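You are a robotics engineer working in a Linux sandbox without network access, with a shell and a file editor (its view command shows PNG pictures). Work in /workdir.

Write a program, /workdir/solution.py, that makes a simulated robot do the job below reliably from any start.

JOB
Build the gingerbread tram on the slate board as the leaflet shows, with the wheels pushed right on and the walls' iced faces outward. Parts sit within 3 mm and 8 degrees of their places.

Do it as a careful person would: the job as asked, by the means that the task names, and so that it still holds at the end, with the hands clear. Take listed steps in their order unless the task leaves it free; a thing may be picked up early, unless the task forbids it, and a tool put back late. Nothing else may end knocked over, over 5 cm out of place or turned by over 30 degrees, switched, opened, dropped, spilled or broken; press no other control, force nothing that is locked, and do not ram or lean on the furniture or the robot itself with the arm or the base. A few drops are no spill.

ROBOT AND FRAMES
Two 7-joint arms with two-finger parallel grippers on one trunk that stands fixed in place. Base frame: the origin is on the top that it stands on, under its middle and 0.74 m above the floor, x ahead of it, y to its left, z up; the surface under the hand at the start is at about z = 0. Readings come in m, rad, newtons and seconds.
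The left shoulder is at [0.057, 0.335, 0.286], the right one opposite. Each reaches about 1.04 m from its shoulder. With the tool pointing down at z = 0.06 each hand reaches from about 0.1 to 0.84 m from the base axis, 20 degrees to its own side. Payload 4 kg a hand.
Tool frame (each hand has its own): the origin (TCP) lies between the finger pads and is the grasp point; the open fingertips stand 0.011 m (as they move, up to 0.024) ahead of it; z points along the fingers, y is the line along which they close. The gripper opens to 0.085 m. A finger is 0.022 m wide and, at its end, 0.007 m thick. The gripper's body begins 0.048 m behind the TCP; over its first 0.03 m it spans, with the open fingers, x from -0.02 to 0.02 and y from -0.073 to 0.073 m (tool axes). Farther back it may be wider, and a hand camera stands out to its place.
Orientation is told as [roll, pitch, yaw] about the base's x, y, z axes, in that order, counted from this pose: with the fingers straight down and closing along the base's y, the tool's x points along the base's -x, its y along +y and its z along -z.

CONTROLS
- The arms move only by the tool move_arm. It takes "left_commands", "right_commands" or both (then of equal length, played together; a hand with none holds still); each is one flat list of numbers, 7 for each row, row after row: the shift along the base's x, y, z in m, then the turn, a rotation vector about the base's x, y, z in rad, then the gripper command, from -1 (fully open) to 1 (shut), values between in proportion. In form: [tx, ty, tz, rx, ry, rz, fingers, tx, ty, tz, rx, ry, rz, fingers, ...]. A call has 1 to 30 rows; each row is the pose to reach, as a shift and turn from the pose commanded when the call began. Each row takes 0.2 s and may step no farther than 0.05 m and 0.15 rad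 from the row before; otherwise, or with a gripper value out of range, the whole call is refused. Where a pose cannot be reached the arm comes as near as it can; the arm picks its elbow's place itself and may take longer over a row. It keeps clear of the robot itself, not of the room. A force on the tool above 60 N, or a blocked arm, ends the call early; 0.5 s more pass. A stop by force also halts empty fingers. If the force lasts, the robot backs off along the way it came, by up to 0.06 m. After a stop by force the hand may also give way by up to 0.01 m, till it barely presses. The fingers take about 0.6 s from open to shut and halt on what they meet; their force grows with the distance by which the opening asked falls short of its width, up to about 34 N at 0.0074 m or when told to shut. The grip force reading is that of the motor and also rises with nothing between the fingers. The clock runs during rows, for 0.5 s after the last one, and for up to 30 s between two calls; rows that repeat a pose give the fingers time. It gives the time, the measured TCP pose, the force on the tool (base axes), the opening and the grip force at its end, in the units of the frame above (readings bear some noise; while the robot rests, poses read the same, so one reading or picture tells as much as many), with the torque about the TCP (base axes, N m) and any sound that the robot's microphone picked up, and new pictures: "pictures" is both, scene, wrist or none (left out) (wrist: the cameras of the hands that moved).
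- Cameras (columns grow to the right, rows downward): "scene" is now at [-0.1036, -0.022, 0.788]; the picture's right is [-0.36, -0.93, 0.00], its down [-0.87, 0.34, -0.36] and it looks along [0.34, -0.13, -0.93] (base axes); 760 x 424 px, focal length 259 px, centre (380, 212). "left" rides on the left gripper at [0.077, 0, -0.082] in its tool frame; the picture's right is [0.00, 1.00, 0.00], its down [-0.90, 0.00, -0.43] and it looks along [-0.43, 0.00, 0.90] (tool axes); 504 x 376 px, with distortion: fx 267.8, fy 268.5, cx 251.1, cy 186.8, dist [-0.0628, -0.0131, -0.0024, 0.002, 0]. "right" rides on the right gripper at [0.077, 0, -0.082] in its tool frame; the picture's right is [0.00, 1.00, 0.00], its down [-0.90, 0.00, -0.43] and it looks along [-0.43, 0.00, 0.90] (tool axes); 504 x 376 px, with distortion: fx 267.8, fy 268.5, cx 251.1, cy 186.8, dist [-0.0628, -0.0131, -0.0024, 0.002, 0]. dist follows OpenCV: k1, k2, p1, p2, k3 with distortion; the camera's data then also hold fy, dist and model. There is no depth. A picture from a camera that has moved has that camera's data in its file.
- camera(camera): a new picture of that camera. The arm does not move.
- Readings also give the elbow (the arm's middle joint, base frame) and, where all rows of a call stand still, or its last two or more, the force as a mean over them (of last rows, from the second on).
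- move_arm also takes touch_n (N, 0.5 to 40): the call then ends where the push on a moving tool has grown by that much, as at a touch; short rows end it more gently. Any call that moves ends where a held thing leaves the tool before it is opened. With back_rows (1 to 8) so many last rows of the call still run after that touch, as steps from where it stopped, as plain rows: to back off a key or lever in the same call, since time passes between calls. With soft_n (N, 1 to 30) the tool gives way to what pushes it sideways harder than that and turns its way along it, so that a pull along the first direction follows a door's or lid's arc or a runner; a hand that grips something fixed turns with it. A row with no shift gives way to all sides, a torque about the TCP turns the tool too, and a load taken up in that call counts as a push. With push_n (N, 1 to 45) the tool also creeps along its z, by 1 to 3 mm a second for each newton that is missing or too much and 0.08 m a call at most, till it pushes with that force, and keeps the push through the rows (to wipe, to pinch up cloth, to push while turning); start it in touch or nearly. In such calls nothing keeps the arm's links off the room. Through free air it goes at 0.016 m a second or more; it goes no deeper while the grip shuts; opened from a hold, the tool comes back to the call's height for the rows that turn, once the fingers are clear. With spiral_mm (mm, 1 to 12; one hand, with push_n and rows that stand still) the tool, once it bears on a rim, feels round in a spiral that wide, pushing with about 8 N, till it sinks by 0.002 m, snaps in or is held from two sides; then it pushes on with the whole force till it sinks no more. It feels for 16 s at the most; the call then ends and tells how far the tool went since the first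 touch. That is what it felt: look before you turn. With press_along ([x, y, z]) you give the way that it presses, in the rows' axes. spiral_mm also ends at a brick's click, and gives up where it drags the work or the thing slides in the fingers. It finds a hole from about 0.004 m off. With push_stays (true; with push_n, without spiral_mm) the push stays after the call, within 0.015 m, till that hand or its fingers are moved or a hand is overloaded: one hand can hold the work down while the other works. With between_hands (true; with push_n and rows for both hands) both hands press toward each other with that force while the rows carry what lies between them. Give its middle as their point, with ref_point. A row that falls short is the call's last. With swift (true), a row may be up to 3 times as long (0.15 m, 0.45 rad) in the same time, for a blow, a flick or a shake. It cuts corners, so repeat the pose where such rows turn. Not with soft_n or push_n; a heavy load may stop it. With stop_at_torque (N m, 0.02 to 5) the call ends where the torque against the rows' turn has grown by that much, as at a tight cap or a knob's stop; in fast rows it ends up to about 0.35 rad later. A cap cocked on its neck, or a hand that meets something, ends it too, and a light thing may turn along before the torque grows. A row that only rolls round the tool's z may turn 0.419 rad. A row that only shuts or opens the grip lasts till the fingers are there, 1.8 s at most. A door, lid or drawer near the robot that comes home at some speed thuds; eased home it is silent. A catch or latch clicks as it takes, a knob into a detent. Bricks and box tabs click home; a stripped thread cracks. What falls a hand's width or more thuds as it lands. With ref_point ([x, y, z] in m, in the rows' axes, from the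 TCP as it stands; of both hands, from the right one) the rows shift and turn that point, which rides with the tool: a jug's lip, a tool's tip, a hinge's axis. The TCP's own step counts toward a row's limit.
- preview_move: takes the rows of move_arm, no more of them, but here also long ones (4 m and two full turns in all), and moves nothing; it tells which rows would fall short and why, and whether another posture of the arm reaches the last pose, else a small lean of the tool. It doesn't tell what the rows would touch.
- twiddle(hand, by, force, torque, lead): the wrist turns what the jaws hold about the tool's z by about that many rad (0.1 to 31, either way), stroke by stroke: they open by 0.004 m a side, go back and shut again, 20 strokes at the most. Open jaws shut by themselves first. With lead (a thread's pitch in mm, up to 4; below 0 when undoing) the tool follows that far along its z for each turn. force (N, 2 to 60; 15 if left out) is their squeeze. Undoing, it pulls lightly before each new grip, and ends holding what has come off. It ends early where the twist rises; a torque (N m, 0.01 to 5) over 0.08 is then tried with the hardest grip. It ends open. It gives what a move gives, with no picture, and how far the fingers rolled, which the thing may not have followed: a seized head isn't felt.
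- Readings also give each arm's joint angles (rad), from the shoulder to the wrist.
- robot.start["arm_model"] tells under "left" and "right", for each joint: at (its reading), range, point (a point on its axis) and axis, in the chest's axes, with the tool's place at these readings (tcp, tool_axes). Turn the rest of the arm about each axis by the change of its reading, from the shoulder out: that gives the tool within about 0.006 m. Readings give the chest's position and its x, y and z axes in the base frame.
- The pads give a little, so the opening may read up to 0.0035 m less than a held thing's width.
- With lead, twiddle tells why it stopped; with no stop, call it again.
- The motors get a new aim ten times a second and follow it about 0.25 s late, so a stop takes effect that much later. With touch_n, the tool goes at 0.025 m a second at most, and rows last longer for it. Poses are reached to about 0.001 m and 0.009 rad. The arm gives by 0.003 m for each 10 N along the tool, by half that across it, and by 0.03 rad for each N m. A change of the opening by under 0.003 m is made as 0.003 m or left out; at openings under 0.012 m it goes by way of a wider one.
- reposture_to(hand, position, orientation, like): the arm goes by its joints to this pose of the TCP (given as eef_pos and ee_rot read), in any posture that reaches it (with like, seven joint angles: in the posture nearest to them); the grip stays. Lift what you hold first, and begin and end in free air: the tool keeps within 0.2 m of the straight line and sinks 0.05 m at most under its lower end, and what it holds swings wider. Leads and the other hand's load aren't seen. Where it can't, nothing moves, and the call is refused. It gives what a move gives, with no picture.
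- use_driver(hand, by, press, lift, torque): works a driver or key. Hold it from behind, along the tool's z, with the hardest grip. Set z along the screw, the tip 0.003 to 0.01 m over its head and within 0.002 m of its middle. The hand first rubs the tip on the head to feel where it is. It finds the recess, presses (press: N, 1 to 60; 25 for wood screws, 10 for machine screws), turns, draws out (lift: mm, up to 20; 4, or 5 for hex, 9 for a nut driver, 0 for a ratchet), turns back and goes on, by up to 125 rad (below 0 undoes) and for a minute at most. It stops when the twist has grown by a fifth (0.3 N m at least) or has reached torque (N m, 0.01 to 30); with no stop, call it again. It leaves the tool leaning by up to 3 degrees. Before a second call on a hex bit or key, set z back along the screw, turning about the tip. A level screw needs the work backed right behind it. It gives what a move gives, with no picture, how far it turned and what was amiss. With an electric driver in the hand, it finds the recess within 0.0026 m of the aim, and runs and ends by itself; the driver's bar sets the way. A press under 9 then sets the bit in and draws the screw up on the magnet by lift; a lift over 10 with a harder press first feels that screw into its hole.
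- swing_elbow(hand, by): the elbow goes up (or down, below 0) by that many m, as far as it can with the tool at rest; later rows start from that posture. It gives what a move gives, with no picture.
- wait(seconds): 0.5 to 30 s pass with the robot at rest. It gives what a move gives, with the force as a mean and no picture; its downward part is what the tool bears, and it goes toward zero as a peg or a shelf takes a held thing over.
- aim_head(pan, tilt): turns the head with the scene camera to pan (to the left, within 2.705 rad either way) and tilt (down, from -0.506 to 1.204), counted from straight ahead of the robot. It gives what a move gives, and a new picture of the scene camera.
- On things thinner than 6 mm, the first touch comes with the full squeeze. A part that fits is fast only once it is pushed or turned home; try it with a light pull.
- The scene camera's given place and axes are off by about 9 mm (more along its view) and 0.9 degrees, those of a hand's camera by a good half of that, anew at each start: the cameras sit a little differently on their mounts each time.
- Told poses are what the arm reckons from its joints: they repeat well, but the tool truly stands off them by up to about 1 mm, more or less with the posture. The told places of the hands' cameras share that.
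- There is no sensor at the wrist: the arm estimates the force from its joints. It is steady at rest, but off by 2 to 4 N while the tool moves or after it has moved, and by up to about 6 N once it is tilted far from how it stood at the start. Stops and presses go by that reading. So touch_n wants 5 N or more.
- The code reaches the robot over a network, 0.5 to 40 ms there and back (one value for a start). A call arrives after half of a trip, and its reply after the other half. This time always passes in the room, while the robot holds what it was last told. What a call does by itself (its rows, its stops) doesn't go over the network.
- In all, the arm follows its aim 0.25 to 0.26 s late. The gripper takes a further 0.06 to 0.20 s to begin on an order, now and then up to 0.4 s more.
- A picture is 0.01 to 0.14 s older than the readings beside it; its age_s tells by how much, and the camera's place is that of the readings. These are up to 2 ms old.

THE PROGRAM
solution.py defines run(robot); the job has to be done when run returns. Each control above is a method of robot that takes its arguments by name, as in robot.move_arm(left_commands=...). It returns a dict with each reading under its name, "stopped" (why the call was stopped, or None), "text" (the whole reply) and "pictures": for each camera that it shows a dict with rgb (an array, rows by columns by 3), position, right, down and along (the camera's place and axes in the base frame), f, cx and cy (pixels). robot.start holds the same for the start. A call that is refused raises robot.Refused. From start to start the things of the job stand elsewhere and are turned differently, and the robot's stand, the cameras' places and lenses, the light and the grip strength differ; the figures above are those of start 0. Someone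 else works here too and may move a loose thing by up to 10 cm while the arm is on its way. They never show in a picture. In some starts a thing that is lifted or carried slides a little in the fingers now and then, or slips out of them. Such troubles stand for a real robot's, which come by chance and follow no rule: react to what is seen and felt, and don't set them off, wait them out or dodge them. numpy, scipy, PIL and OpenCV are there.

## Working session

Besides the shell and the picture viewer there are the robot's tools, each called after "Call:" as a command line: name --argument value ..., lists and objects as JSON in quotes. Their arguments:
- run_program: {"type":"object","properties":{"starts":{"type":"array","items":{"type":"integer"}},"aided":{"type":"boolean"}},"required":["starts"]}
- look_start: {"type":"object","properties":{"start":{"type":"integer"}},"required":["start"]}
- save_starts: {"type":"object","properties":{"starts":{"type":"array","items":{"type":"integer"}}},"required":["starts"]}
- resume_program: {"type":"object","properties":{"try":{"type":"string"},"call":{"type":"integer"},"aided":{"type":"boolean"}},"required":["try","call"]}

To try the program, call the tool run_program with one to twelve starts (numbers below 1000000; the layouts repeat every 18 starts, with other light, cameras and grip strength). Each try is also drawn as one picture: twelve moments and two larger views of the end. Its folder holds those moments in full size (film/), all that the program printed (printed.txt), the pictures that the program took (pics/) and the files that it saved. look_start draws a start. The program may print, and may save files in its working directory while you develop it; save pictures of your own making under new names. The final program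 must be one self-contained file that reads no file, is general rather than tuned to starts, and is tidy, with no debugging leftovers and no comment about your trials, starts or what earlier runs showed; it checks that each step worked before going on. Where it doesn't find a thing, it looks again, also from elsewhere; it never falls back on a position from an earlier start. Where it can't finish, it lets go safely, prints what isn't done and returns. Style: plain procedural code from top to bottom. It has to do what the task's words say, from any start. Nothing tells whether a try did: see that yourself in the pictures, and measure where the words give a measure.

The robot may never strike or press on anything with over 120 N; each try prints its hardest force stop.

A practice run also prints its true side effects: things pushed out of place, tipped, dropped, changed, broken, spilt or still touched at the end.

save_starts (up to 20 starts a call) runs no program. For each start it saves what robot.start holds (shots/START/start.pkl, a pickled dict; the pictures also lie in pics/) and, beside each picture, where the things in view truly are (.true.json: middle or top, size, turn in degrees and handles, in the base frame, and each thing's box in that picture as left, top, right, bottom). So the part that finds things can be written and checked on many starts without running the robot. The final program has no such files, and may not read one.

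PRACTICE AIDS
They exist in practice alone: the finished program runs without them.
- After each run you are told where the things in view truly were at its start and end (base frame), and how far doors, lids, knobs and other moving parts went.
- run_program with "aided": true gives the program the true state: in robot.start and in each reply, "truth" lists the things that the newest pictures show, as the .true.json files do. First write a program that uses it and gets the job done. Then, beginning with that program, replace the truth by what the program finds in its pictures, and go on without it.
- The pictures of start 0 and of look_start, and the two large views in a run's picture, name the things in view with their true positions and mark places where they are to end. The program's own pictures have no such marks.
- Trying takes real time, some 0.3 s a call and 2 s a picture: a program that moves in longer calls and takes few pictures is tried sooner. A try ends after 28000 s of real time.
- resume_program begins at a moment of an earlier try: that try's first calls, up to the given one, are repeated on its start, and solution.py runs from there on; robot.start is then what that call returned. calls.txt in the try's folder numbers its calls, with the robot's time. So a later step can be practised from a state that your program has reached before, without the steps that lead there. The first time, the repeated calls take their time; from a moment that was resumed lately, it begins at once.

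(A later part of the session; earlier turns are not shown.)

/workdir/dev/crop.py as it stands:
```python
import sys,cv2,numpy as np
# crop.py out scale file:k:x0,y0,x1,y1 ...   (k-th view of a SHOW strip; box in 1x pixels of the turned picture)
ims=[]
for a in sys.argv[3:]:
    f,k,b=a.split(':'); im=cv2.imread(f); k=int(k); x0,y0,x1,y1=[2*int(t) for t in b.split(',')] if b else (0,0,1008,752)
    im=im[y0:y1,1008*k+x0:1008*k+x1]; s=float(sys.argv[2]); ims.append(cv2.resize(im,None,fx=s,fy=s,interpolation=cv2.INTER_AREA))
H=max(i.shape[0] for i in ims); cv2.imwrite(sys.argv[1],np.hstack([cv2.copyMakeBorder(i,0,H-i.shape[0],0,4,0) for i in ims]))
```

Call:
run_program --starts '[6,8,9,10,11,12,13,14,16]'

```text
start 6: the program ran to its end; ended at 1040 s after 502 calls; force stops 0; side effects: none; picture: runs/030_start6/film.png
truly, at the start (base frame, m): slate board middle [0.29, -0.032, 0.03], turned -92.0 degrees; chocolate wheel middle [0.145, 0.211, 0.02], turned -80.0 degrees; chocolate wheel middle [0.194, 0.219, 0.02], turned -80.0 degrees; chocolate wheel middle [0.157, 0.142, 0.02], turned -80.0 degrees; chocolate wheel middle [0.206, 0.15, 0.02], turned -80.0 degrees; gingerbread floor middle [0.107, -0.106, 0.012], turned 8.0 degrees; gingerbread end wall middle [0.291, 0.352, 0.053], turned -86.0 degrees; gingerbread end wall middle [0.3, 0.232, 0.053], turned -86.0 degrees; gingerbread side wall middle [0.391, -0.275, 0.036], turned -84.0 degrees; gingerbread side wall middle [0.443, -0.27, 0.036], turned -84.0 degrees; gingerbread roof middle [0.269, -0.285, 0.01], turned -97.0 degrees; marzipan sign middle [0.04, 0.142, 0.009], turned -149.0 degrees; marzipan sign middle [0.319, 0.142, 0.009], turned 72.0 degrees; chocolate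 pantograph middle [0.162, 0.317, 0.033], turned -66.0 degrees; leaflet middle [0.49, 0.087, 0.133], turned -94.0 degrees; biscuit holder middle [0.417, -0.273, 0.01], turned -84.0 degrees
truly, at the end (base frame, m): slate board middle [0.289, -0.032, 0.03], turned -92.0 degrees; chocolate wheel middle [0.27, 0.001, 0.03], turned -92.0 degrees; chocolate wheel middle [0.268, -0.063, 0.03], turned 88.0 degrees; gingerbread floor middle [0.289, -0.032, 0.058], turned -91.0 degrees; gingerbread end wall middle [0.29, 0.038, 0.087], turned 180.0 degrees; gingerbread end wall middle [0.287, -0.102, 0.087], turned -1.0 degrees; gingerbread side wall middle [0.266, -0.032, 0.086], turned -91.0 degrees; gingerbread side wall middle [0.312, -0.032, 0.086], turned 89.0 degrees; gingerbread roof middle [0.289, -0.032, 0.126], turned 88.0 degrees; marzipan sign middle [0.291, 0.038, 0.131], turned -2.0 degrees; marzipan sign middle [0.287, -0.102, 0.131], turned 178.0 degrees; chocolate pantograph middle [0.289, -0.032, 0.149], turned 88.0 degrees
The tram is built.

start 8: the program ran to its end; ended at 1030 s after 497 calls; force stops 0; side effects: none; picture: runs/030_start8/film.png
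truly, at the start (base frame, m): slate board middle [0.397, 0.04, 0.03], turned -113.0 degrees; chocolate wheel middle [0.144, 0.268, 0.02], turned -84.0 degrees; chocolate wheel middle [0.194, 0.273, 0.02], turned -84.0 degrees; chocolate wheel middle [0.152, 0.198, 0.02], turned -84.0 degrees; chocolate wheel middle [0.201, 0.204, 0.02], turned -84.0 degrees; gingerbread floor middle [0.356, -0.278, 0.012], turned 101.0 degrees; gingerbread end wall middle [0.422, 0.403, 0.053], turned -86.0 degrees; gingerbread end wall middle [0.431, 0.283, 0.053], turned -86.0 degrees; gingerbread side wall middle [0.467, -0.27, 0.036], turned -78.0 degrees; gingerbread side wall middle [0.518, -0.259, 0.036], turned -78.0 degrees; gingerbread roof middle [0.14, -0.112, 0.01], turned -70.0 degrees; marzipan sign middle [0.241, 0.093, 0.009], turned -123.0 degrees; marzipan sign middle [0.369, -0.144, 0.009], turned -28.0 degrees; biscuit holder middle [0.427, 0.343, 0.011], turned -86.0 degrees; leaflet middle [0.675, 0.152, 0.133], turned -89.0 degrees; biscuit holder middle [0.493, -0.264, 0.01], turned -78.0 degrees
truly, at the end (base frame, m): slate board middle [0.397, 0.041, 0.03], turned -113.0 degrees; gingerbread floor middle [0.396, 0.041, 0.058], turned -114.0 degrees; gingerbread end wall middle [0.425, 0.104, 0.087], turned 157.0 degrees; gingerbread end wall middle [0.369, -0.023, 0.087], turned -23.0 degrees; gingerbread side wall middle [0.375, 0.05, 0.086], turned -114.0 degrees; gingerbread side wall middle [0.418, 0.032, 0.086], turned 66.0 degrees; gingerbread roof middle [0.398, 0.041, 0.126], turned -114.0 degrees; marzipan sign middle [0.369, -0.023, 0.131], turned -23.0 degrees; marzipan sign middle [0.425, 0.104, 0.131], turned 157.0 degrees; chocolate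 pantograph middle [0.398, 0.041, 0.149], turned 67.0 degrees; biscuit holder middle [0.179, 0.428, 0.01], turned -98.0 degrees
Trying the sign 1 again: the sign 1 is not as expected
The tram is built.

start 9: the program ran to its end; ended at 3196 s after 1144 calls; force stops 0; side effects: none; picture: runs/030_start9/film.png
truly, at the start (base frame, m): slate board middle [0.332, -0.037, 0.03], turned -102.0 degrees; chocolate wheel middle [0.256, 0.208, 0.02], turned -90.0 degrees; chocolate wheel middle [0.306, 0.208, 0.02], turned -90.0 degrees; chocolate wheel middle [0.256, 0.138, 0.02], turned -90.0 degrees; chocolate wheel middle [0.306, 0.138, 0.02], turned -90.0 degrees; gingerbread floor middle [0.089, -0.163, 0.012], turned -10.0 degrees; gingerbread end wall middle [0.434, 0.273, 0.053], turned -67.0 degrees; gingerbread end wall middle [0.481, 0.163, 0.053], turned -67.0 degrees; gingerbread side wall middle [0.482, -0.283, 0.036], turned -106.0 degrees; gingerbread side wall middle [0.532, -0.298, 0.036], turned -106.0 degrees; gingerbread roof middle [0.264, -0.433, 0.01], turned 25.0 degrees; marzipan sign middle [0.454, 0.059, 0.009], turned -164.0 degrees; marzipan sign middle [0.347, -0.207, 0.009], turned -15.0 degrees; chocolate pantograph middle [0.345, 0.303, 0.033], turned -84.0 degrees; biscuit holder middle [0.507, -0.291, 0.01], turned -106.0 degrees; biscuit holder middle [0.458, 0.218, 0.011], turned -67.0 degrees
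truly, at the end (base frame, m): slate board middle [0.332, -0.037, 0.03], turned -102.0 degrees; chocolate wheel middle [0.32, -0.001, 0.03], turned -102.0 degrees; chocolate wheel middle [0.307, -0.064, 0.03], turned 78.0 degrees; gingerbread floor middle [0.332, -0.036, 0.058], turned 78.0 degrees; gingerbread end wall middle [0.346, 0.032, 0.087], turned 168.0 degrees; gingerbread end wall middle [0.317, -0.104, 0.087], turned -12.0 degrees; gingerbread side wall middle [0.31, -0.031, 0.086], turned -102.0 degrees; gingerbread side wall middle [0.354, -0.041, 0.086], turned 78.0 degrees; gingerbread roof middle [0.331, -0.036, 0.126], turned 78.0 degrees; marzipan sign middle [0.346, 0.033, 0.131], turned -12.0 degrees; marzipan sign middle [0.317, -0.103, 0.131], turned -12.0 degrees; chocolate pantograph middle [0.304, -0.026, 0.04], turned 78.0 degrees
Trying the roof again: the roof does not go in
Trying the sign 1 again: the fingers have met something on their way to the sign 1
Trying the pantograph again: stopped in row 4 (left hand): the held thing left the tool; the commanded pose is now the measured one
Trying the pantograph again: there is no way to take hold of it
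Trying the pantograph again: there is no way to take hold of it
Trying the pantograph again: there is no way to take hold of it
Trying the pantograph again: there is no way to take hold of it
Trying the pantograph again: there is no way to take hold of it
Trying the pantograph again: there is no way to take hold of it
Trying the pantograph again: there is no way to take hold of it
Trying the pantograph again: there is no way to take hold of it
Trying the pantograph again: there is no way to take hold of it
Stopping: the pantograph could not be set in
Not done: pantograph

start 10: the program ran to its end; ended at 1498 s after 607 calls; force stops 0; side effects: none; picture: runs/030_start10/film.png
truly, at the start (base frame, m): slate board middle [0.39, -0.17, 0.03], turned -67.0 degrees; chocolate wheel middle [0.151, 0.072, 0.02], turned -89.0 degrees; chocolate wheel middle [0.201, 0.073, 0.02], turned -89.0 degrees; chocolate wheel middle [0.152, 0.002, 0.02], turned -89.0 degrees; chocolate wheel middle [0.202, 0.003, 0.02], turned -89.0 degrees; gingerbread end wall middle [0.414, 0.201, 0.053], turned -82.0 degrees; gingerbread end wall middle [0.432, 0.082, 0.053], turned -82.0 degrees; gingerbread side wall middle [0.47, -0.414, 0.036], turned -93.0 degrees; gingerbread side wall middle [0.521, -0.417, 0.036], turned -93.0 degrees; gingerbread roof middle [0.321, -0.387, 0.01], turned 178.0 degrees; marzipan sign middle [0.113, -0.26, 0.009], turned -36.0 degrees; marzipan sign middle [0.094, -0.044, 0.009], turned -57.0 degrees; chocolate pantograph middle [0.305, 0.213, 0.033], turned -99.0 degrees; biscuit holder middle [0.496, -0.416, 0.01], turned -93.0 degrees; biscuit holder middle [0.423, 0.142, 0.011], turned -82.0 degrees; leaflet middle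 [0.659, -0.162, 0.133], turned -89.0 degrees
truly, at the end (base frame, m): slate board middle [0.39, -0.17, 0.03], turned -67.0 degrees; chocolate wheel middle [0.359, -0.148, 0.03], turned 113.0 degrees; chocolate wheel middle [0.395, -0.133, 0.031], turned -68.0 degrees; chocolate wheel middle [0.384, -0.207, 0.031], turned 112.0 degrees; chocolate wheel middle [0.42, -0.192, 0.03], turned -67.0 degrees; gingerbread floor middle [0.201, -0.522, 0.012], turned 142.0 degrees; gingerbread end wall middle [0.414, 0.201, 0.053], turned -82.0 degrees; gingerbread end wall middle [0.432, 0.082, 0.053], turned -82.0 degrees; gingerbread side wall middle [0.47, -0.414, 0.036], turned -93.0 degrees; gingerbread side wall middle [0.521, -0.417, 0.036], turned -93.0 degrees; gingerbread roof middle [0.321, -0.387, 0.01], turned 178.0 degrees; marzipan sign middle [0.113, -0.26, 0.009], turned -36.0 degrees; marzipan sign middle [0.094, -0.044, 0.009], turned -57.0 degrees; chocolate pantograph middle [0.305, 0.213, 0.033], turned -99.0 degrees
No picture from there: it found no way there; nothing moved
Left for later: the floor is nowhere to be seen
Trying the floor again: the floor is nowhere to be seen
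Trying the floor again: the floor is nowhere to be seen
Trying the floor again: the floor is nowhere to be seen
Trying the floor again: the floor is nowhere to be seen
Trying the floor again: the floor is nowhere to be seen
Trying the floor again: the floor is nowhere to be seen
Trying the floor again: the floor is nowhere to be seen
Trying the floor again: the floor is nowhere to be seen
Trying the floor again: the floor is nowhere to be seen
Trying the floor again: the floor is nowhere to be seen
Stopping: the floor could not be set in
Not done: floor, end wall 1, end wall 2, side wall 1, side wall 2, roof, sign 1, sign 2, pantograph

start 11: the program ran to its end; ended at 954 s after 488 calls; force stops 0; side effects: none; picture: runs/030_start11/film.png
truly, at the start (base frame, m): slate board middle [0.341, 0.058, 0.03], turned -164.0 degrees; chocolate wheel middle [0.162, 0.277, 0.02], turned -67.0 degrees; chocolate wheel middle [0.208, 0.296, 0.02], turned -67.0 degrees; chocolate wheel middle [0.189, 0.212, 0.02], turned -67.0 degrees; chocolate wheel middle [0.235, 0.231, 0.02], turned -67.0 degrees; gingerbread floor middle [0.089, -0.165, 0.012], turned 144.0 degrees; gingerbread end wall middle [0.359, 0.331, 0.053], turned -73.0 degrees; gingerbread end wall middle [0.393, 0.216, 0.053], turned -73.0 degrees; gingerbread side wall middle [0.385, -0.187, 0.036], turned -101.0 degrees; gingerbread side wall middle [0.436, -0.197, 0.036], turned -101.0 degrees; gingerbread roof middle [0.271, -0.208, 0.01], turned -80.0 degrees; marzipan sign middle [0.175, 0.105, 0.009], turned 21.0 degrees; marzipan sign middle [0.137, -0.05, 0.009], turned 171.0 degrees; chocolate pantograph middle [0.183, 0.386, 0.033], turned -119.0 degrees; biscuit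 holder middle [0.376, 0.273, 0.011], turned -73.0 degrees; leaflet middle [0.641, 0.161, 0.133], turned -92.0 degrees
truly, at the end (base frame, m): slate board middle [0.341, 0.058, 0.03], turned -164.0 degrees; chocolate wheel middle [0.377, 0.048, 0.03], turned -164.0 degrees; gingerbread floor middle [0.341, 0.058, 0.058], turned 16.0 degrees; gingerbread end wall middle [0.408, 0.077, 0.087], turned 106.0 degrees; gingerbread end wall middle [0.274, 0.038, 0.087], turned -74.0 degrees; gingerbread side wall middle [0.335, 0.08, 0.086], turned -164.0 degrees; gingerbread side wall middle [0.347, 0.035, 0.086], turned 16.0 degrees; gingerbread roof middle [0.341, 0.057, 0.126], turned 16.0 degrees; marzipan sign middle [0.408, 0.077, 0.131], turned -74.0 degrees; marzipan sign middle [0.274, 0.038, 0.131], turned -74.0 degrees; chocolate pantograph middle [0.342, 0.057, 0.149], turned -164.0 degrees; biscuit holder middle [0.183, 0.386, 0.01], turned -119.0 degrees
The tram is built.

start 12: the program ran to its end; ended at 989 s after 504 calls; force stops 0; side effects: none; picture: runs/030_start12/film.png
truly, at the start (base frame, m): slate board middle [0.346, -0.066, 0.03], turned -86.0 degrees; chocolate wheel middle [0.265, 0.214, 0.02], turned -103.0 degrees; chocolate wheel middle [0.313, 0.203, 0.02], turned -103.0 degrees; chocolate wheel middle [0.249, 0.146, 0.02], turned -103.0 degrees; chocolate wheel middle [0.298, 0.134, 0.02], turned -103.0 degrees; gingerbread floor middle [0.16, -0.04, 0.012], turned -76.0 degrees; gingerbread end wall middle [0.416, 0.289, 0.053], turned -54.0 degrees; gingerbread end wall middle [0.488, 0.192, 0.053], turned -54.0 degrees; gingerbread side wall middle [0.478, -0.286, 0.036], turned -76.0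 degrees; gingerbread side wall middle [0.529, -0.273, 0.036], turned -76.0 degrees; gingerbread roof middle [0.348, -0.329, 0.01], turned -88.0 degrees; marzipan sign middle [0.175, 0.09, 0.009], turned 111.0 degrees; marzipan sign middle [0.479, -0.109, 0.009], turned 136.0 degrees; chocolate pantograph middle [0.313, 0.335, 0.033], turned -120.0 degrees; biscuit holder middle [0.503, -0.28, 0.01], turned -76.0 degrees; leaflet middle [0.683, -0.029, 0.133], turned -90.0 degrees
truly, at the end (base frame, m): slate board middle [0.345, -0.066, 0.03], turned -86.0 degrees; gingerbread floor middle [0.345, -0.066, 0.058], turned 94.0 degrees; gingerbread end wall middle [0.34, 0.003, 0.087], turned -176.0 degrees; gingerbread end wall middle [0.35, -0.136, 0.087], turned 4.0 degrees; gingerbread side wall middle [0.322, -0.068, 0.086], turned -86.0 degrees; gingerbread side wall middle [0.369, -0.065, 0.086], turned 94.0 degrees; gingerbread roof middle [0.346, -0.066, 0.126], turned 94.0 degrees; marzipan sign middle [0.35, -0.137, 0.131], turned 4.0 degrees; marzipan sign middle [0.341, 0.003, 0.131], turned -176.0 degrees; chocolate pantograph middle [0.347, -0.067, 0.149], turned -86.0 degrees; biscuit holder middle [0.314, 0.334, 0.01], turned -120.0 degrees
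Trying the sign 2 again: the sign 2 is not as expected
The tram is built.

start 13: the program ran to its end; ended at 938 s after 504 calls; force stops 0; side effects: none; picture: runs/030_start13/film.png
truly, at the start (base frame, m): slate board middle [0.306, -0.071, 0.03], turned -82.0 degrees; chocolate wheel middle [0.253, 0.209, 0.02], turned -106.0 degrees; chocolate wheel middle [0.301, 0.195, 0.02], turned -106.0 degrees; chocolate wheel middle [0.234, 0.141, 0.02], turned -106.0 degrees; chocolate wheel middle [0.282, 0.128, 0.02], turned -106.0 degrees; gingerbread floor middle [0.306, -0.326, 0.012], turned 27.0 degrees; gingerbread end wall middle [0.476, 0.248, 0.053], turned -115.0 degrees; gingerbread end wall middle [0.426, 0.139, 0.053], turned -115.0 degrees; gingerbread side wall middle [0.478, -0.34, 0.036], turned -87.0 degrees; gingerbread side wall middle [0.53, -0.337, 0.036], turned -87.0 degrees; gingerbread roof middle [0.491, -0.126, 0.01], turned 90.0 degrees; marzipan sign middle [0.495, -0.002, 0.009], turned -174.0 degrees; chocolate pantograph middle [0.341, 0.296, 0.033], turned -62.0 degrees; biscuit holder middle [0.451, 0.193, 0.011], turned -115.0 degrees; biscuit holder middle [0.267, 0.168, 0.006], turned -106.0 degrees; biscuit holder middle [0.341, 0.296, 0.01], turned -62.0 degrees
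truly, at the end (base frame, m): slate board middle [0.306, -0.071, 0.03], turned -82.0 degrees; chocolate wheel middle [0.282, -0.042, 0.03], turned -82.0 degrees; chocolate wheel middle [0.32, -0.036, 0.03], turned -82.0 degrees; chocolate wheel middle [0.291, -0.106, 0.03], turned 98.0 degrees; chocolate wheel middle [0.33, -0.1, 0.03], turned -82.0 degrees; gingerbread floor middle [0.396, 0.205, 0.012], turned -111.0 degrees; gingerbread end wall middle [0.476, 0.248, 0.053], turned -115.0 degrees; gingerbread end wall middle [0.426, 0.139, 0.053], turned -115.0 degrees; gingerbread side wall middle [0.478, -0.34, 0.036], turned -87.0 degrees; gingerbread side wall middle [0.53, -0.337, 0.036], turned -87.0 degrees; gingerbread roof middle [0.491, -0.126, 0.01], turned 90.0 degrees; marzipan sign middle [0.083, -0.019, 0.009], turned 101.0 degrees; marzipan sign middle [0.495, -0.002, 0.009], turned -174.0 degrees; chocolate pantograph middle [0.341, 0.296, 0.033], turned -62.0 degrees
Trying the floor again: the floor is not as expected
Trying the floor again: the floor does not go in
Trying the floor again: the floor does not go in
Trying the floor again: the floor does not go in
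Trying the floor again: it found no way there; nothing moved
Trying the floor again: it found no way there; nothing moved
Trying the floor again: it found no way there; nothing moved
Trying the floor again: it found no way there; nothing moved
Trying the floor again: it found no way there; nothing moved
Trying the floor again: it found no way there; nothing moved
Stopping: it found no way there; nothing moved
Not done: floor, end wall 1, end wall 2, side wall 1, side wall 2, roof, sign 1, sign 2, pantograph

start 14: the program ran to its end; ended at 1607 s after 861 calls; force stops 0; side effects: none; picture: runs/030_start14/film.png
truly, at the start (base frame, m): slate board middle [0.301, 0.105, 0.03], turned -89.0 degrees; chocolate wheel middle [0.276, 0.364, 0.02], turned -99.0 degrees; chocolate wheel middle [0.326, 0.356, 0.02], turned -99.0 degrees; chocolate wheel middle [0.266, 0.294, 0.02], turned -99.0 degrees; chocolate wheel middle [0.315, 0.287, 0.02], turned -99.0 degrees; gingerbread floor middle [0.09, -0.174, 0.012], turned 164.0 degrees; gingerbread end wall middle [0.451, 0.306, 0.053], turned -100.0 degrees; gingerbread end wall middle [0.431, 0.187, 0.053], turned -100.0 degrees; gingerbread side wall middle [0.405, -0.206, 0.036], turned -106.0 degrees; gingerbread side wall middle [0.455, -0.22, 0.036], turned -106.0 degrees; gingerbread roof middle [0.282, -0.127, 0.01], turned -100.0 degrees; marzipan sign middle [0.169, 0.095, 0.009], turned 117.0 degrees; marzipan sign middle [0.402, -0.018, 0.009], turned 54.0 degrees; chocolate pantograph middle [0.255, 0.485, 0.033], turned -101.0 degrees; biscuit holder middle [0.441, 0.246, 0.011], turned -100.0 degrees; biscuit holder middle [0.43, -0.213, 0.01], turned -106.0 degrees
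truly, at the end (base frame, m): slate board middle [0.302, 0.105, 0.03], turned -89.0 degrees; gingerbread floor middle [0.302, 0.105, 0.058], turned -88.0 degrees; gingerbread end wall middle [0.3, 0.175, 0.087], turned -178.0 degrees; gingerbread end wall middle [0.305, 0.036, 0.087], turned 2.0 degrees; gingerbread side wall middle [0.28, 0.105, 0.086], turned -88.0 degrees; gingerbread side wall middle [0.325, 0.106, 0.086], turned 92.0 degrees; gingerbread roof middle [0.303, 0.106, 0.126], turned 92.0 degrees; marzipan sign middle [0.301, 0.175, 0.131], turned 2.0 degrees; marzipan sign middle [0.305, 0.036, 0.131], turned 2.0 degrees; chocolate pantograph middle [0.304, 0.106, 0.149], turned 92.0 degrees; biscuit holder middle [0.255, 0.485, 0.01], turned -101.0 degrees; biscuit holder middle [0.296, 0.325, 0.006], turned -99.0 degrees
Trying the sign 2 again: stopped in row 4 (right hand): the held thing left the tool; the commanded pose is now the measured one
Trying the sign 2 again: the sign 2 does not go in
Trying the sign 2 again: the sign 2 does not go in
Trying the sign 2 again: the sign 2 does not go in
Trying the sign 2 again: the sign 2 does not sit in its place
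Trying the pantograph again: the pantograph has slipped out of the fingers
solution.py:1220: UserWarning: Gimbal lock detected. Setting third angle to zero since it is not possible to uniquely determine all angles.
  swing(giver, behind(give, 0.12))
The tram is built.

start 16: the program ran to its end; ended at 998 s after 495 calls; force stops 0; side effects: none; picture: runs/030_start16/film.png
truly, at the start (base frame, m): slate board middle [0.433, 0.042, 0.03], turned -1.0 degrees; chocolate wheel middle [0.26, 0.31, 0.02], turned -90.0 degrees; chocolate wheel middle [0.31, 0.31, 0.02], turned -90.0 degrees; chocolate wheel middle [0.26, 0.24, 0.02], turned -90.0 degrees; chocolate wheel middle [0.31, 0.24, 0.02], turned -90.0 degrees; gingerbread floor middle [0.224, -0.104, 0.012], turned -95.0 degrees; gingerbread end wall middle [0.449, 0.279, 0.053], turned -121.0 degrees; gingerbread end wall middle [0.388, 0.176, 0.053], turned -121.0 degrees; gingerbread side wall middle [0.475, -0.158, 0.036], turned -79.0 degrees; gingerbread side wall middle [0.526, -0.149, 0.036], turned -79.0 degrees; gingerbread roof middle [0.364, -0.342, 0.01], turned 88.0 degrees; marzipan sign middle [0.245, 0.121, 0.009], turned -19.0 degrees; marzipan sign middle [0.091, -0.015, 0.009], turned 117.0 degrees; chocolate pantograph middle [0.208, 0.419, 0.033], turned -114.0 degrees; biscuit holder middle [0.418, 0.228, 0.011], turned -121.0 degrees; biscuit holder middle [0.285, 0.275, 0.006], turned -90.0 degrees
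truly, at the end (base frame, m): slate board middle [0.433, 0.041, 0.03], turned 0.0 degrees; chocolate wheel middle [0.465, 0.061, 0.03], turned 180.0 degrees; gingerbread floor middle [0.432, 0.042, 0.058], turned -1.0 degrees; gingerbread end wall middle [0.502, 0.041, 0.087], turned 89.0 degrees; gingerbread end wall middle [0.362, 0.043, 0.087], turned -91.0 degrees; gingerbread side wall middle [0.433, 0.065, 0.086], turned 179.0 degrees; gingerbread side wall middle [0.432, 0.019, 0.086], turned 0.0 degrees; gingerbread roof middle [0.432, 0.042, 0.126], turned -1.0 degrees; marzipan sign middle [0.502, 0.04, 0.131], turned -91.0 degrees; marzipan sign middle [0.362, 0.043, 0.131], turned -91.0 degrees; chocolate pantograph middle [0.432, 0.041, 0.149], turned 179.0 degrees; biscuit holder middle [0.208, 0.419, 0.01], turned -114.0 degrees
The tram is built.
```

```bash
cd /workdir; cp -r src tmp/src_v2; for s in 13; do grep -vE "^\S+ \S+   (spot|shows)" runs/030_start$s/log.txt | sed -n '/CHECK wheel 4/,$p' | cut -c1-170 | awk 'NR<60 || /TROUBLE|detour|pushed|caught/'; done
```

```text
[199 439/340] CHECK wheel 4 [ 0.03  0.14 -0.14 -4.56  0.46  5.01] 0.420 21 True
[199 439/347] grip ('right', 0, 0, 345, 180) 1.262 2 [-0.   -4.71 34.58]
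[207 464/354] part floor [ 0.   -0.01  0.01 -1.81 -0.33  0.01] 0.483 495 z 0.255
[207 464/354] TROUBLE floor the floor is not as expected
[216 477/362] stray [ 237.8 -341.4    9. ] 0.432
[222 487/368] stray [ 225.3 -348.9    3. ] 0.539
[222 487/381] fallen floor [ 225.3 -348.9    3. ] [(0.96, 784), (0.96, 784), (0.96, 783), (0.96, 776), (0.96, 775), (0.96, 775), (0.99, 431), (0.99, 431)] [  223.95  -348
[222 487/397] grip ('left', 0, 0, 345, 180) 1.443 2 [-0.   -4.71 34.58]
[230 523/405] part floor [-0.03  0.02  0.02  2.71 -1.86  0.25] 0.966 1041 z 0.477
[233 527/407] width 39.300 17.800 [1.2, -0.2, 2.3]
[239 540/413] SLID floor [-1.07  0.54  2.86 -1.28 10.77  1.35] 0.690 347 0.598 1
[241 543/416] place [305.93 -70.19   0.15] [ 0.    0.01  0.01 -0.63  0.09 -0.11] 0.990 1047
[243 545/419] SLID floor [ 0.12  0.26  0.06 -0.6  -4.46 -0.46] 0.674 324 0.581 1
[243 545/420] place [305.79 -70.13  -0.14] [-0.   -0.   -0.   -0.73  0.14 -0.07] 0.991 1457
[246 550/422] pushed [ 0.4  -0.54  8.97] [-0.4, 0.3, 2.9]
[247 550/424] held floor [ 0.06 -0.36  0.34  0.49 -0.56  0.25] 0.646 301 0.646 1
[247 550/424] place [305.69 -70.22   0.13] [ 0.    0.01  0.02 -0.28  0.17 -0.08] 0.991 1417
[247 550/424] caught floor [8.4  8.35] [0.46 0.4 ] 0.002
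[248 555/426] pushed [-0.36 -0.7   7.67] [-1.5, 3.4, 20.5]
[250 557/429] held floor [-0.03  0.43  0.32 -2.15 -1.86  2.62] 0.686 369 0.686 1
[250 557/429] place [305.95 -70.14   0.25] [-0.01  0.01  0.02 -0.34 -0.06 -0.08] 0.982 1427
[253 562/431] pushed [ 0.17 -0.39  7.63] [-1.3, -0.6, 1.5]
[254 562/434] SLID floor [-0.21  0.18  0.19 -0.68 -2.06 -1.2 ] 0.625 338 0.573 1
[254 562/435] place [305.89 -69.95   0.22] [ 0.    0.01  0.   -0.38  0.06 -0.04] 0.989 1306
[254 562/435] caught floor [7.46 7.41] [0.71 0.69] 0.003
[255 566/436] pushed [-0.3  -0.89  7.35] [-1.5, -0.6, 2.2]
[257 568/439] held floor [ 0.11 -0.32  0.08 -0.24  2.53  0.78] 0.600 308 0.600 1
[257 568/439] place [305.76 -70.14   0.28] [ 0.01  0.01  0.02 -0.33  0.19 -0.05] 0.992 1420
[263 577/443] pushed [-0.35 -1.1   7.63] [-0.5, 3.2, 3.1]
[264 577/446] held floor [-0.15  0.05  0.12  0.09  1.19 -1.16] 0.531 242 0.531 1
[264 577/446] place [305.81 -70.12   0.09] [-0.    0.01  0.   -0.76  0.05 -0.06] 0.988 1298
[264 577/446] caught floor [7.94 7.43] [0.12 0.01] 0.008
[265 582/448] pushed [-0.61 -0.19  7.57] [-1.7, 2.0, 3.0]
[267 583/450] SLID floor [ 0.24 -0.3   0.    0.06 -4.86  1.9 ] 0.660 353 0.612 1
[267 583/450] place [305.88 -70.33   0.21] [ 0.    0.    0.02 -0.48  0.18 -0.06] 0.967 1421
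[273 592/453] pushed [-1.06 -0.87  7.99] [-0.5, -1.7, 1.7]
[274 592/456] held floor [-0.05  0.16  0.01  1.03  2.34 -2.38] 0.601 323 0.601 1
[274 592/457] place [305.8  -70.29   0.07] [ 0.03  0.01 -0.01  0.08  0.57 -0.08] 0.991 1489
[274 592/457] caught floor [8.54 7.75] [2.21 2.2 ] 0.012
[275 597/459] pushed [-0.88 -2.23  7.64] [1.1, -0.9, 1.5]
[277 598/464] held floor [ 0.03  0.14 -0.14 -2.37 15.28  4.68] 0.500 245 0.500 1
[277 598/464] place [305.89 -70.25   0.16] [-0.01  0.01  0.02 -0.57 -0.03 -0.08] 0.989 1423
[283 607/468] pushed [-1.74 -1.31  7.27] [-1.0, 1.3, -0.7]
[284 607/470] held floor [-0.46 -0.2  -0.18  0.85  5.49 -1.58] 0.558 296 0.558 1
[284 607/471] place [306.01 -70.24   0.02] [ 0.01  0.01 -0.   -0.19  0.27 -0.09] 0.990 1417
[284 607/471] caught floor [8.07 7.05] [1.37 1.04] 0.020
[285 612/473] pushed [-1.12 -1.67  7.2 ] [-0.4, 0.8, 0.0]
[287 613/477] held floor [ 0.05 -0.03 -0.1  -0.98  8.07  1.53] 0.501 242 0.501 1
[287 613/477] place [305.97 -70.35   0.09] [-0.02  0.    0.02 -0.52 -0.25 -0.08] 0.979 1450
[289 617/479] short [ -1.44   1.67   0.31 -15.27 -16.94   7.78]
[292 622/480] pushed [ 0.09 -0.19  8.51] [-1.5, 0.4, 1.5]
[293 622/484] held floor [ 0.05  0.2   0.26  0.8   4.81 -1.09] 0.555 307 0.555 1
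[293 622/485] place [305.72 -70.14   0.17] [ 0.    0.01  0.01  0.39  0.13 -0.03] 0.990 1472
[293 622/485] caught floor [8.49 7.93] [0.79 0.83] 0.009
[294 626/487] pushed [-0.57 -0.65  7.1 ] [-2.0, 3.6, 18.2]
[296 628/489] held floor [ 0.39 -0.13 -0.1  -0.38  7.27  0.24] 0.483 252 0.483 1
[296 628/490] place [305.83 -70.13   0.01] [-0.01  0.    0.   -0.7  -0.14 -0.05] 0.969 1511
[298 633/492] pushed [ 0.67 -0.05  8.75] [-0.5, -1.0, 1.2]
[299 633/495] held floor [-0.73 -0.13 -0.18 -0.52 -2.67  0.08] 0.509 251 0.509 1
[299 633/495] caught floor [8.5  8.64] [1.33 1.18] 0.009
[300 637/497] pushed [-0.21  0.26  7.2 ] [-1.3, 3.0, 18.8]
[308 648/506] pushed [0.5  0.56 8.24] [-3.5, -0.1, 2.2]
[309 648/509] caught floor [8.01 8.04] [2.41 2.44] 0.007
[310 652/511] pushed [-0.32 -2.66  7.  ] [-5.7, 2.3, 18.9]
[311 654/512] TROUBLE floor the floor does not go in
[326 672/528] pushed [ 0.3  -0.12  8.29] [0.6, 1.1, 4.7]
[327 672/532] caught floor [8.2  8.16] [0.36 0.28] 0.006
[328 676/534] pushed [-0.38 -0.97  7.66] [-0.3, 5.1, 22.4]
[332 683/541] pushed [-0.05  0.3   7.44] [0.2, -0.7, -1.4]
[333 683/546] caught floor [7.49 7.45] [1.13 1.12] 0.010
[334 687/548] pushed [-0.45  0.71  7.11] [-2.0, 3.1, 16.5]
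[342 699/556] pushed [ 0.1  -0.96  8.36] [1.0, 2.7, 2.1]
[343 699/561] caught floor [8.27 8.17] [0.58 0.4 ] 0.009
[344 703/563] pushed [-0.24  0.02  7.99] [-0.1, 1.8, 2.0]
[352 714/570] pushed [-0.61 -0.96  9.59] [0.8, 2.0, 1.6]
[353 714/575] caught floor [9.77 9.12] [4.8 5. ] 0.011
[361 726/583] pushed [-1.02 -1.05  7.84] [0.1, 0.3, 1.9]
[362 726/587] caught floor [8.02 7.43] [0.97 1.14] 0.010
[363 731/590] pushed [-0.27 -1.1   7.32] [0.5, 1.2, 2.4]
[371 742/597] pushed [-1.39 -1.63  8.49] [-0.5, 0.2, 4.3]
[372 742/602] caught floor [9.05 8.42] [2.07 1.97] 0.011
[373 746/605] pushed [-2.69  0.83  8.04] [-2.3, 3.0, 20.6]
[381 757/616] pushed [-1.33 -2.03  8.49] [0.9, -0.5, 4.3]
[382 757/619] caught floor [8.71 7.99] [1.38 1.38] 0.011
[383 762/621] pushed [-2.39  0.22  7.84] [-0.1, 2.7, 22.1]
[391 773/628] pushed [-1.43 -1.58  9.16] [-1.6, 2.4, 5.1]
[392 773/630] caught floor [9.22 8.95] [7.27 7.15] 0.013
[393 775/632] TROUBLE floor the floor does not go in
[406 790/649] pushed [ 0.05 -0.33  8.01] [0.8, -0.9, 0.1]
[407 790/651] caught floor [7.91 7.93] [0.09 0.18] 0.003
[408 794/655] pushed [-0.4  -0.33  7.22] [0.0, 2.5, 17.8]
[412 802/664] pushed [-0.02 -0.13  7.66] [1.3, -1.7, 3.5]
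[413 802/666] caught floor [7.73 7.67] [0.01 0.02] 0.001
[414 806/670] pushed [ 0.05 -0.74  7.4 ] [1.7, -0.5, 3.1]
[422 817/685] pushed [-0.13 -0.98  8.21] [0.1, 1.6, 0.9]
[423 817/690] caught floor [8.2  8.17] [0.37 0.3 ] 0.002
[424 821/694] pushed [-0.18 -0.3   7.48] [-0.3, 0.1, 0.8]
[432 832/707] pushed [-0.24 -1.38  7.65] [-0.2, 0.4, -0.4]
[433 832/710] caught floor [7.82 7.57] [2.4  2.68] 0.006
[434 836/714] pushed [-0.9  -2.39  7.2 ] [-2.6, 4.5, 16.9]
[442 847/724] pushed [-0.99 -1.48  7.72] [-0.9, 0.3, -0.3]
[443 847/726] caught floor [7.83 7.84] [2.33 2.23] 0.027
[444 851/728] pushed [0.09 0.97 7.01] [-3.0, 3.2, 17.6]
[452 862/737] pushed [-0.07  0.02  8.37] [-1.0, 0.6, 3.4]
[453 862/740] caught floor [8.77 8.36] [3.5  3.44] 0.008
[454 866/742] pushed [-0.41  1.17  6.64] [-1.4, 5.8, 20.1]
[460 876/751] pushed [ 0.71 -0.19  9.  ] [-2.6, 0.9, 5.1]
[461 876/753] caught floor [8.79 8.84] [2.82 2.86] 0.006
[462 880/755] pushed [0.42 2.78 8.72] [-1.8, 1.4, 2.2]
[467 887/760] pushed [ 0.11 -0.2   7.82] [-0.3, 0.5, 1.7]
[468 887/762] caught floor [7.68 7.73] [2.39 2.41] 0.006
[469 891/764] pushed [-0.04 -2.69  7.01] [-2.8, 3.3, 18.7]
[470 893/766] TROUBLE floor the floor does not go in
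[473 894/768] detour
[475 909/780] TROUBLE floor it found no way there; nothing moved
[477 909/781] detour
[479 910/782] TROUBLE floor it found no way there; nothing moved
[481 910/783] detour
[483 911/784] TROUBLE floor it found no way there; nothing moved
[485 911/785] detour
[487 912/785] TROUBLE floor it found no way there; nothing moved
[489 912/786] detour
[491 912/787] TROUBLE floor it found no way there; nothing moved
[493 912/788] detour
[495 913/788] TROUBLE floor it found no way there; nothing moved
[497 913/789] detour
```

```bash
cd /workdir && ls runs/030_start13/*.jpg | sed -n 18,30p; grep -h "floor" runs/0{29,30}_start*/log.txt | grep -E "held|SLID" | awk '{print $(NF-3)}' | head -60 | tr '\n' ' '; for d in runs/0{29,30}_start*; do echo $d; sed -n '/CHECK wheel 4/,/CHECK floor/p' $d/log.txt | grep -E "grip|pushed" | head -5 | cut -c1-120; done; python dev/crop.py tmp/a.png 0.75 runs/030_start13/s243_floor_place.jpg:0: runs/030_start13/s247_floor_place.jpg:0:
```

```text
runs/030_start13/s207_floor_unclear.jpg
runs/030_start13/s208_floor_trouble.jpg
runs/030_start13/s222_floor_fallen.jpg
runs/030_start13/s230_floor_pick.jpg
runs/030_start13/s243_floor_place.jpg
runs/030_start13/s247_floor_place.jpg
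runs/030_start13/s250_floor_place.jpg
runs/030_start13/s254_floor_place.jpg
runs/030_start13/s257_floor_place.jpg
runs/030_start13/s264_floor_place.jpg
runs/030_start13/s267_floor_place.jpg
runs/030_start13/s274_floor_place.jpg
runs/030_start13/s277_floor_place.jpg
0.802 0.862 0.824 0.838 0.884 0.879 0.711 0.653 0.677 0.763 0.810 0.813 0.880 0.905 0.865 0.690 0.674 0.646 0.686 0.625 0.600 0.531 0.660 0.601 0.500 0.558 0.501 0.555 0.483 0.509 0.504 0.562 0.650 0.567 0.541 0.660 0.559 0.539 0.561 0.612 0.605 0.604 0.641 0.522 0.641 0.587 0.596 0.630 0.641 0.706 0.567 0.569 0.570 0.595 0.592 0.608 0.576 0.561 0.555 0.613 runs/029_start2
[183 402/238] grip ('left', 0, 1, 0, 180) 0.501 2 [ 0.   0.  32.7]
[207 438/262] pushed [ 0.09 -0.7   9.5 ] [0.8, 1.7, 3.8]
[209 442/266] pushed [-0.21 -0.9  -0.71] [2.1, 3.0, 4.7]
runs/029_start4
[174 364/216] grip ('left', 0, 1, 0, 180) 0.312 2 [ 0.   0.  32.7]
[197 405/242] pushed [-0.04 -0.71  9.45] [0.2, 1.8, 2.8]
[199 409/246] pushed [ 0.01 -0.9  -0.66] [1.2, 3.3, 2.5]
runs/029_start5
[174 384/217] grip ('left', 0, 0, 0, 180) 0.578 2 [ 0.   0.  32.7]
[201 439/249] pushed [ 0.21 -0.88 10.15] [0.8, -1.2, 3.5]
[203 442/252] pushed [-0.05 -0.65 -0.6 ] [1.8, -1.8, 3.7]
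runs/030_start10
runs/030_start11
[177 377/319] grip ('left', 0, 0, 0, 180) 0.559 2 [ 0.   0.  32.7]
[200 423/341] pushed [-0.06 -0.47  9.23] [0.9, -0.2, 2.0]
[202 427/343] pushed [-0.02 -0.73 -1.53] [0.6, -5.3, 1.8]
runs/030_start12
[173 397/331] grip ('left', 0, 1, 0, 180) 0.398 2 [ 0.   0.  32.7]
[199 447/353] pushed [ 0.16 -0.85  9.48] [0.4, 2.6, 2.0]
[201 451/356] pushed [ 0.14 -0.98 -0.71] [1.4, 1.5, 4.5]
runs/030_start13
[199 439/347] grip ('right', 0, 0, 345, 180) 1.262 2 [-0.   -4.71 34.58]
[222 487/397] grip ('left', 0, 0, 345, 180) 1.443 2 [-0.   -4.71 34.58]
[246 550/422] pushed [ 0.4  -0.54  8.97] [-0.4, 0.3, 2.9]
[248 555/426] pushed [-0.36 -0.7   7.67] [-1.5, 3.4, 20.5]
[253 562/431] pushed [ 0.17 -0.39  7.63] [-1.3, -0.6, 1.5]
runs/030_start14
[190 424/352] grip ('left', 0, 1, 0, 180) 0.881 2 [ 0.   0.  32.7]
[212 475/376] pushed [ 0.03 -0.75  9.35] [-0.7, 0.6, 5.1]
[214 478/379] pushed [-0.35 -1.2  -1.84] [1.3, -0.4, 3.7]
runs/030_start16
[193 467/347] grip ('left', 0, 1, 0, 180) 0.211 2 [ 0.   0.  32.7]
[215 504/364] pushed [ 0.32 -0.3   9.28] [-2.0, -0.3, 3.0]
[217 508/368] pushed [-0.09 -0.99 -0.96] [-1.9, -0.9, 3.9]
runs/030_start6
[186 397/332] grip ('left', 0, 1, 0, 180) 0.255 2 [ 0.   0.  32.7]
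[211 443/355] pushed [ 0.18 -0.63  9.62] [-1.4, -0.3, 6.3]
[213 447/358] pushed [ 0.1  -0.43 -1.27] [1.1, -0.2, 2.5]
runs/030_start8
[170 384/317] grip ('right', 0, 1, 0, 180) 0.346 2 [ 0.   0.  32.7]
[192 420/338] pushed [ 0.18 -0.32  9.51] [1.4, 1.3, 2.3]
[194 423/342] pushed [ 0.33 -0.88 -0.91] [2.1, -0.3, 3.0]
runs/030_start9
[182 439/346] grip ('left', 1, 1, 0, 180) 1.162 2 [ 0.    0.   19.42]
[207 484/368] pushed [ 0.01 -0.39  7.38] [1.2, -0.5, -0.2]
[209 488/371] pushed [-0.53  0.07 -0.41] [-0.7, 1.9, 4.7]
```

View /workdir/tmp/a.png

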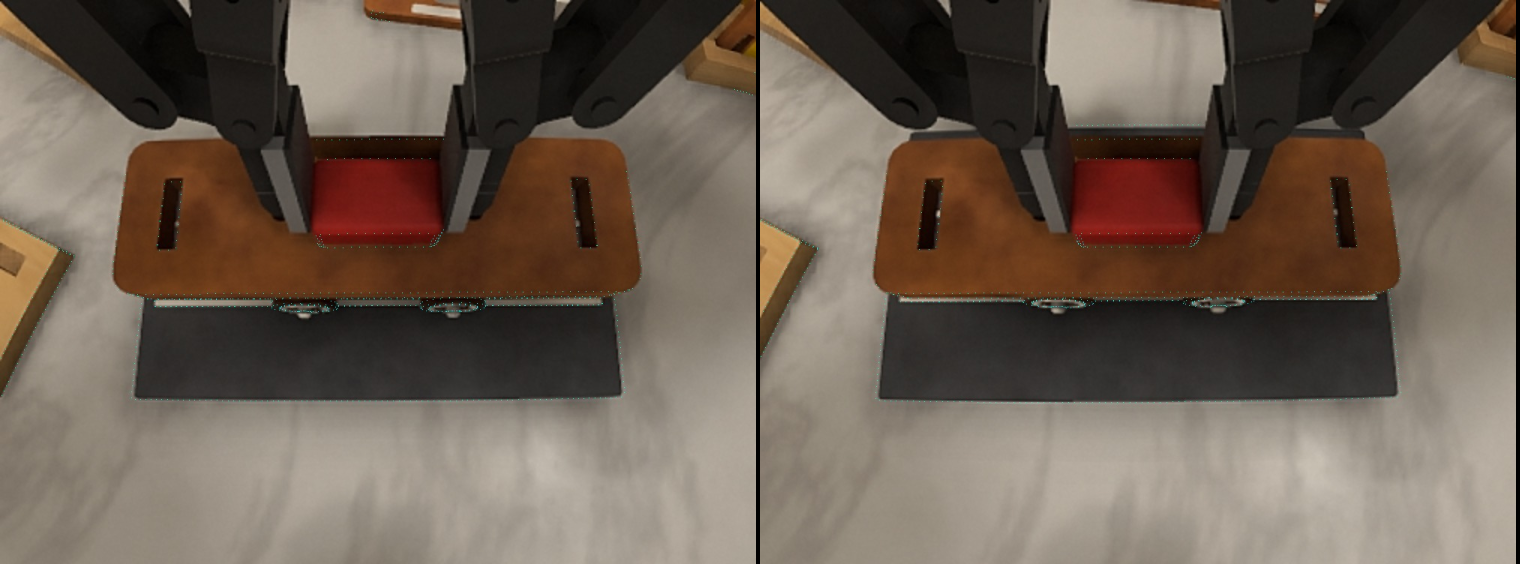

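```bash
cd /workdir && cat dev/x4.py; ls -d runs/02[3-8]*; cat runs/026*/log.txt | cut -c1-150 | head -50; sed -n '/CHECK wheel 4/,/CHECK floor/p' runs/030_start9/log.txt | cut -c1-150
```

```text
def run(robot):
    restore(robot, '024_start40/s199_floor_place.pkl')
    name, hand = 'floor', 'left'
    goal = POSE['board'] @ PLACE[name]
    out = way_out(name)
    tip = place(POSE[name], [0, 0, 0])
    home = goal @ nudge(np.array([-0.3, 0.6, 0, 0, 0, 0]) * MM) @ inv(POSE[name])
    line_up(hand, shifted(home, out * 16 * MM), tip, out)
    for d in np.arange(14, -4, -1.0):
        goal_ = at_distance(hand, home, out, d * MM)
        move(hand, goal_, goal_, goal_, step=0.001)
        NOTE('cmd', d, as_six(inv(goal) @ tool(hand) @ POSE[name]) / MM, NOW[hand + '_ft_force'], NOW[hand + '_moment'], NOW[hand + '_grip_width'] / MM, NOW.get('sound'))
        if NOW[hand + '_ft_force'][2] > 24: break
    v = look(hand); SHOW('end', [v]); follow(name, hand, [v])
    NOTE(NOW['text'])
    NOTE([t for t in NOW.get('truth', []) if 'floor' in t['name'] or 'board' in t['name']] if isinstance(NOW.get('truth'), list) else NOW.get('truth'))
runs/023_start3
runs/024_start20
runs/024_start3
runs/024_start40
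runs/025_start40
runs/026_start40
runs/027_start40
runs/028_start40
[4 458/4] cmd 14.000 [-0.95  0.16 13.54  2.77  5.5  -1.39] [1.5, 0.1, 0.2] [-0.13, 0.33, 0.02] 39.200 None
[5 459/5] cmd 13.000 [-1.06  0.07 12.44  2.77  5.5  -1.39] [1.4, -0.2, 0.0] [-0.06, 0.32, 0.04] 39.200 None
[6 461/6] cmd 12.000 [-0.95  0.16 10.94  2.77  5.5  -1.39] [-1.5, -1.3, -0.8] [0.11, -0.11, 0.05] 39.200 None
[7 462/8] cmd 11.000 [-0.95  0.16 10.64  2.77  5.5  -1.39] [-1.4, -1.3, -0.8] [0.11, -0.1, 0.05] 39.200 None
[8 464/9] cmd 10.000 [-0.63  0.32  9.74  4.77  2.49 -2.31] [-1.8, -0.9, -0.3] [0.27, -0.08, 0.02] 39.200 None
[9 465/10] cmd 9.000 [-0.24  0.5   9.34  4.77  0.5  -0.25] [-2.2, -1.0, 1.3] [0.3, -0.04, 0.05] 39.200 None
[10 467/11] cmd 8.000 [-0.32  0.5   9.24  4.77  2.5  -0.31] [-2.1, -1.1, 2.0] [0.3, -0.03, 0.06] 39.200 None
[11 468/13] cmd 7.000 [-0.21  0.59  9.24  4.77  2.5  -0.31] [-2.6, -0.7, 4.0] [0.29, -0.02, 0.04] 39.200 None
[12 469/14] cmd 6.000 [-0.2   0.69  9.24  4.77  2.5  -0.31] [-3.1, -0.3, 6.1] [0.32, -0.01, 0.05] 39.200 None
[13 471/15] cmd 5.000 [-0.19  0.89  8.94  4.77  2.5  -0.31] [-3.4, 0.1, 8.0] [0.32, 0.04, 0.05] 39.200 None
[14 472/17] cmd 4.000 [-0.23  0.82  8.84  2.77  3.5  -0.34] [-3.8, 0.4, 10.0] [0.32, 0.03, 0.06] 39.200 None
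[15 474/18] cmd 3.000 [-0.36  0.33  8.74  2.77  3.5  -0.34] [-3.6, 0.9, 11.3] [0.27, 0.0, 0.06] 39.200 None
[16 475/19] cmd 2.000 [-0.8  -0.02  6.24  2.77 -1.5  -2.2 ] [-2.6, 0.3, 10.8] [0.35, 0.1, 0.1] 39.700 None
[17 477/21] cmd 1.000 [-0.52  0.14  1.85  2.76  7.5   1.55] [1.6, 0.8, 1.7] [-0.06, 0.42, 0.11] 39.700 None
[18 478/23] cmd 0.000 [-0.52  0.14  1.45  2.76  7.5   1.55] [1.6, 0.8, 2.8] [-0.05, 0.43, 0.1] 39.700 None
[19 480/24] cmd -1.000 [-0.53  0.04 -0.15  2.76  7.5   1.55] [1.0, 0.7, 2.0] [-0.07, 0.28, 0.12] 39.700 None
[20 481/26] cmd -2.000 [-0.52  0.04 -0.55  2.76  7.5   1.55] [0.5, 1.1, 3.6] [-0.09, 0.29, 0.11] 39.700 None
[21 482/28] cmd -3.000 [-0.81  0.26 -1.05  2.76  7.5   1.55] [0.8, 1.1, 3.8] [-0.09, 0.33, 0.12] 39.700 None
[22 482/29] SLID floor [  1.15  -1.22  -2.36   9.43 -47.09  -7.45] 0.742 382 0.542 1
[22 482/29] taken
[22 482/29] [{'name': 'slate board', 'centre': [0.379, 0.029, 0.03], 'size': [0.23, 0.13, 0.059], 'yaw': -86.0, 'tilt': 0, 'foot_top_z': [0.0, 0.059]}
[182 439/341] CHECK wheel 4 [-0.1  -0.2  -0.52 -1.62 -1.15 -1.47] 0.538 28 True
[182 439/346] grip ('left', 1, 1, 0, 180) 1.162 2 [ 0.    0.   19.42]
[188 459/352]   spot floor [-1.61 -1.6  -0.49 -0.44 -0.01 -1.92] 0.899 452
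[188 459/352]   shows floor 0.979
[190 460/353] part floor [ 0.   -0.    0.    0.11 -0.07 -0.02] 0.911 944 z 0.461
[193 464/354] width 52.900 13.800 [0.7, -0.6, 2.5]
[199 473/359] held floor [ -0.04  -0.12   0.76   0.74 -13.7    1.39] 0.661 265 0.661 1
[199 473/360]   spot board [ 0.58 -0.36 -1.    0.62 -3.21 -4.65] 0.921 656
[199 473/360]   shows board 0.975
[201 476/363] place [332.37 -36.34   0.4 ] [-0.   -0.01 -0.   -0.32  0.15  0.04] 0.979 1240
[203 478/366] held floor [-0.1   0.65 -0.05  0.01  2.71 -1.98] 0.813 326 0.813 1
[203 478/366] place [332.57 -36.62   0.37] [-0.   -0.   -0.   -0.36  0.14  0.03] 0.983 1486
[207 484/368] pushed [ 0.01 -0.39  7.38] [1.2, -0.5, -0.2]
[208 484/370] held floor [ 0.08 -0.38  0.09  0.15  0.36 -0.18] 0.799 322 0.799 1
[208 484/370] place [332.69 -36.45   0.16] [-0.   -0.   -0.   -0.32  0.14  0.03] 0.983 1480
[208 484/370] caught floor [7.57 7.42] [0.24 0.1 ] 0.005
[209 488/371] pushed [-0.53  0.07 -0.41] [-0.7, 1.9, 4.7]
[215 494/375] place [332.65 -36.31   0.15] [ 0.   -0.    0.   -0.14  0.08  0.05] 0.893 964
[215 494/375]   shows floor 0.979
[215 494/375] CHECK floor [-0.31  0.05  0.65 -1.02  1.52  2.92] 0.898 806 True
```

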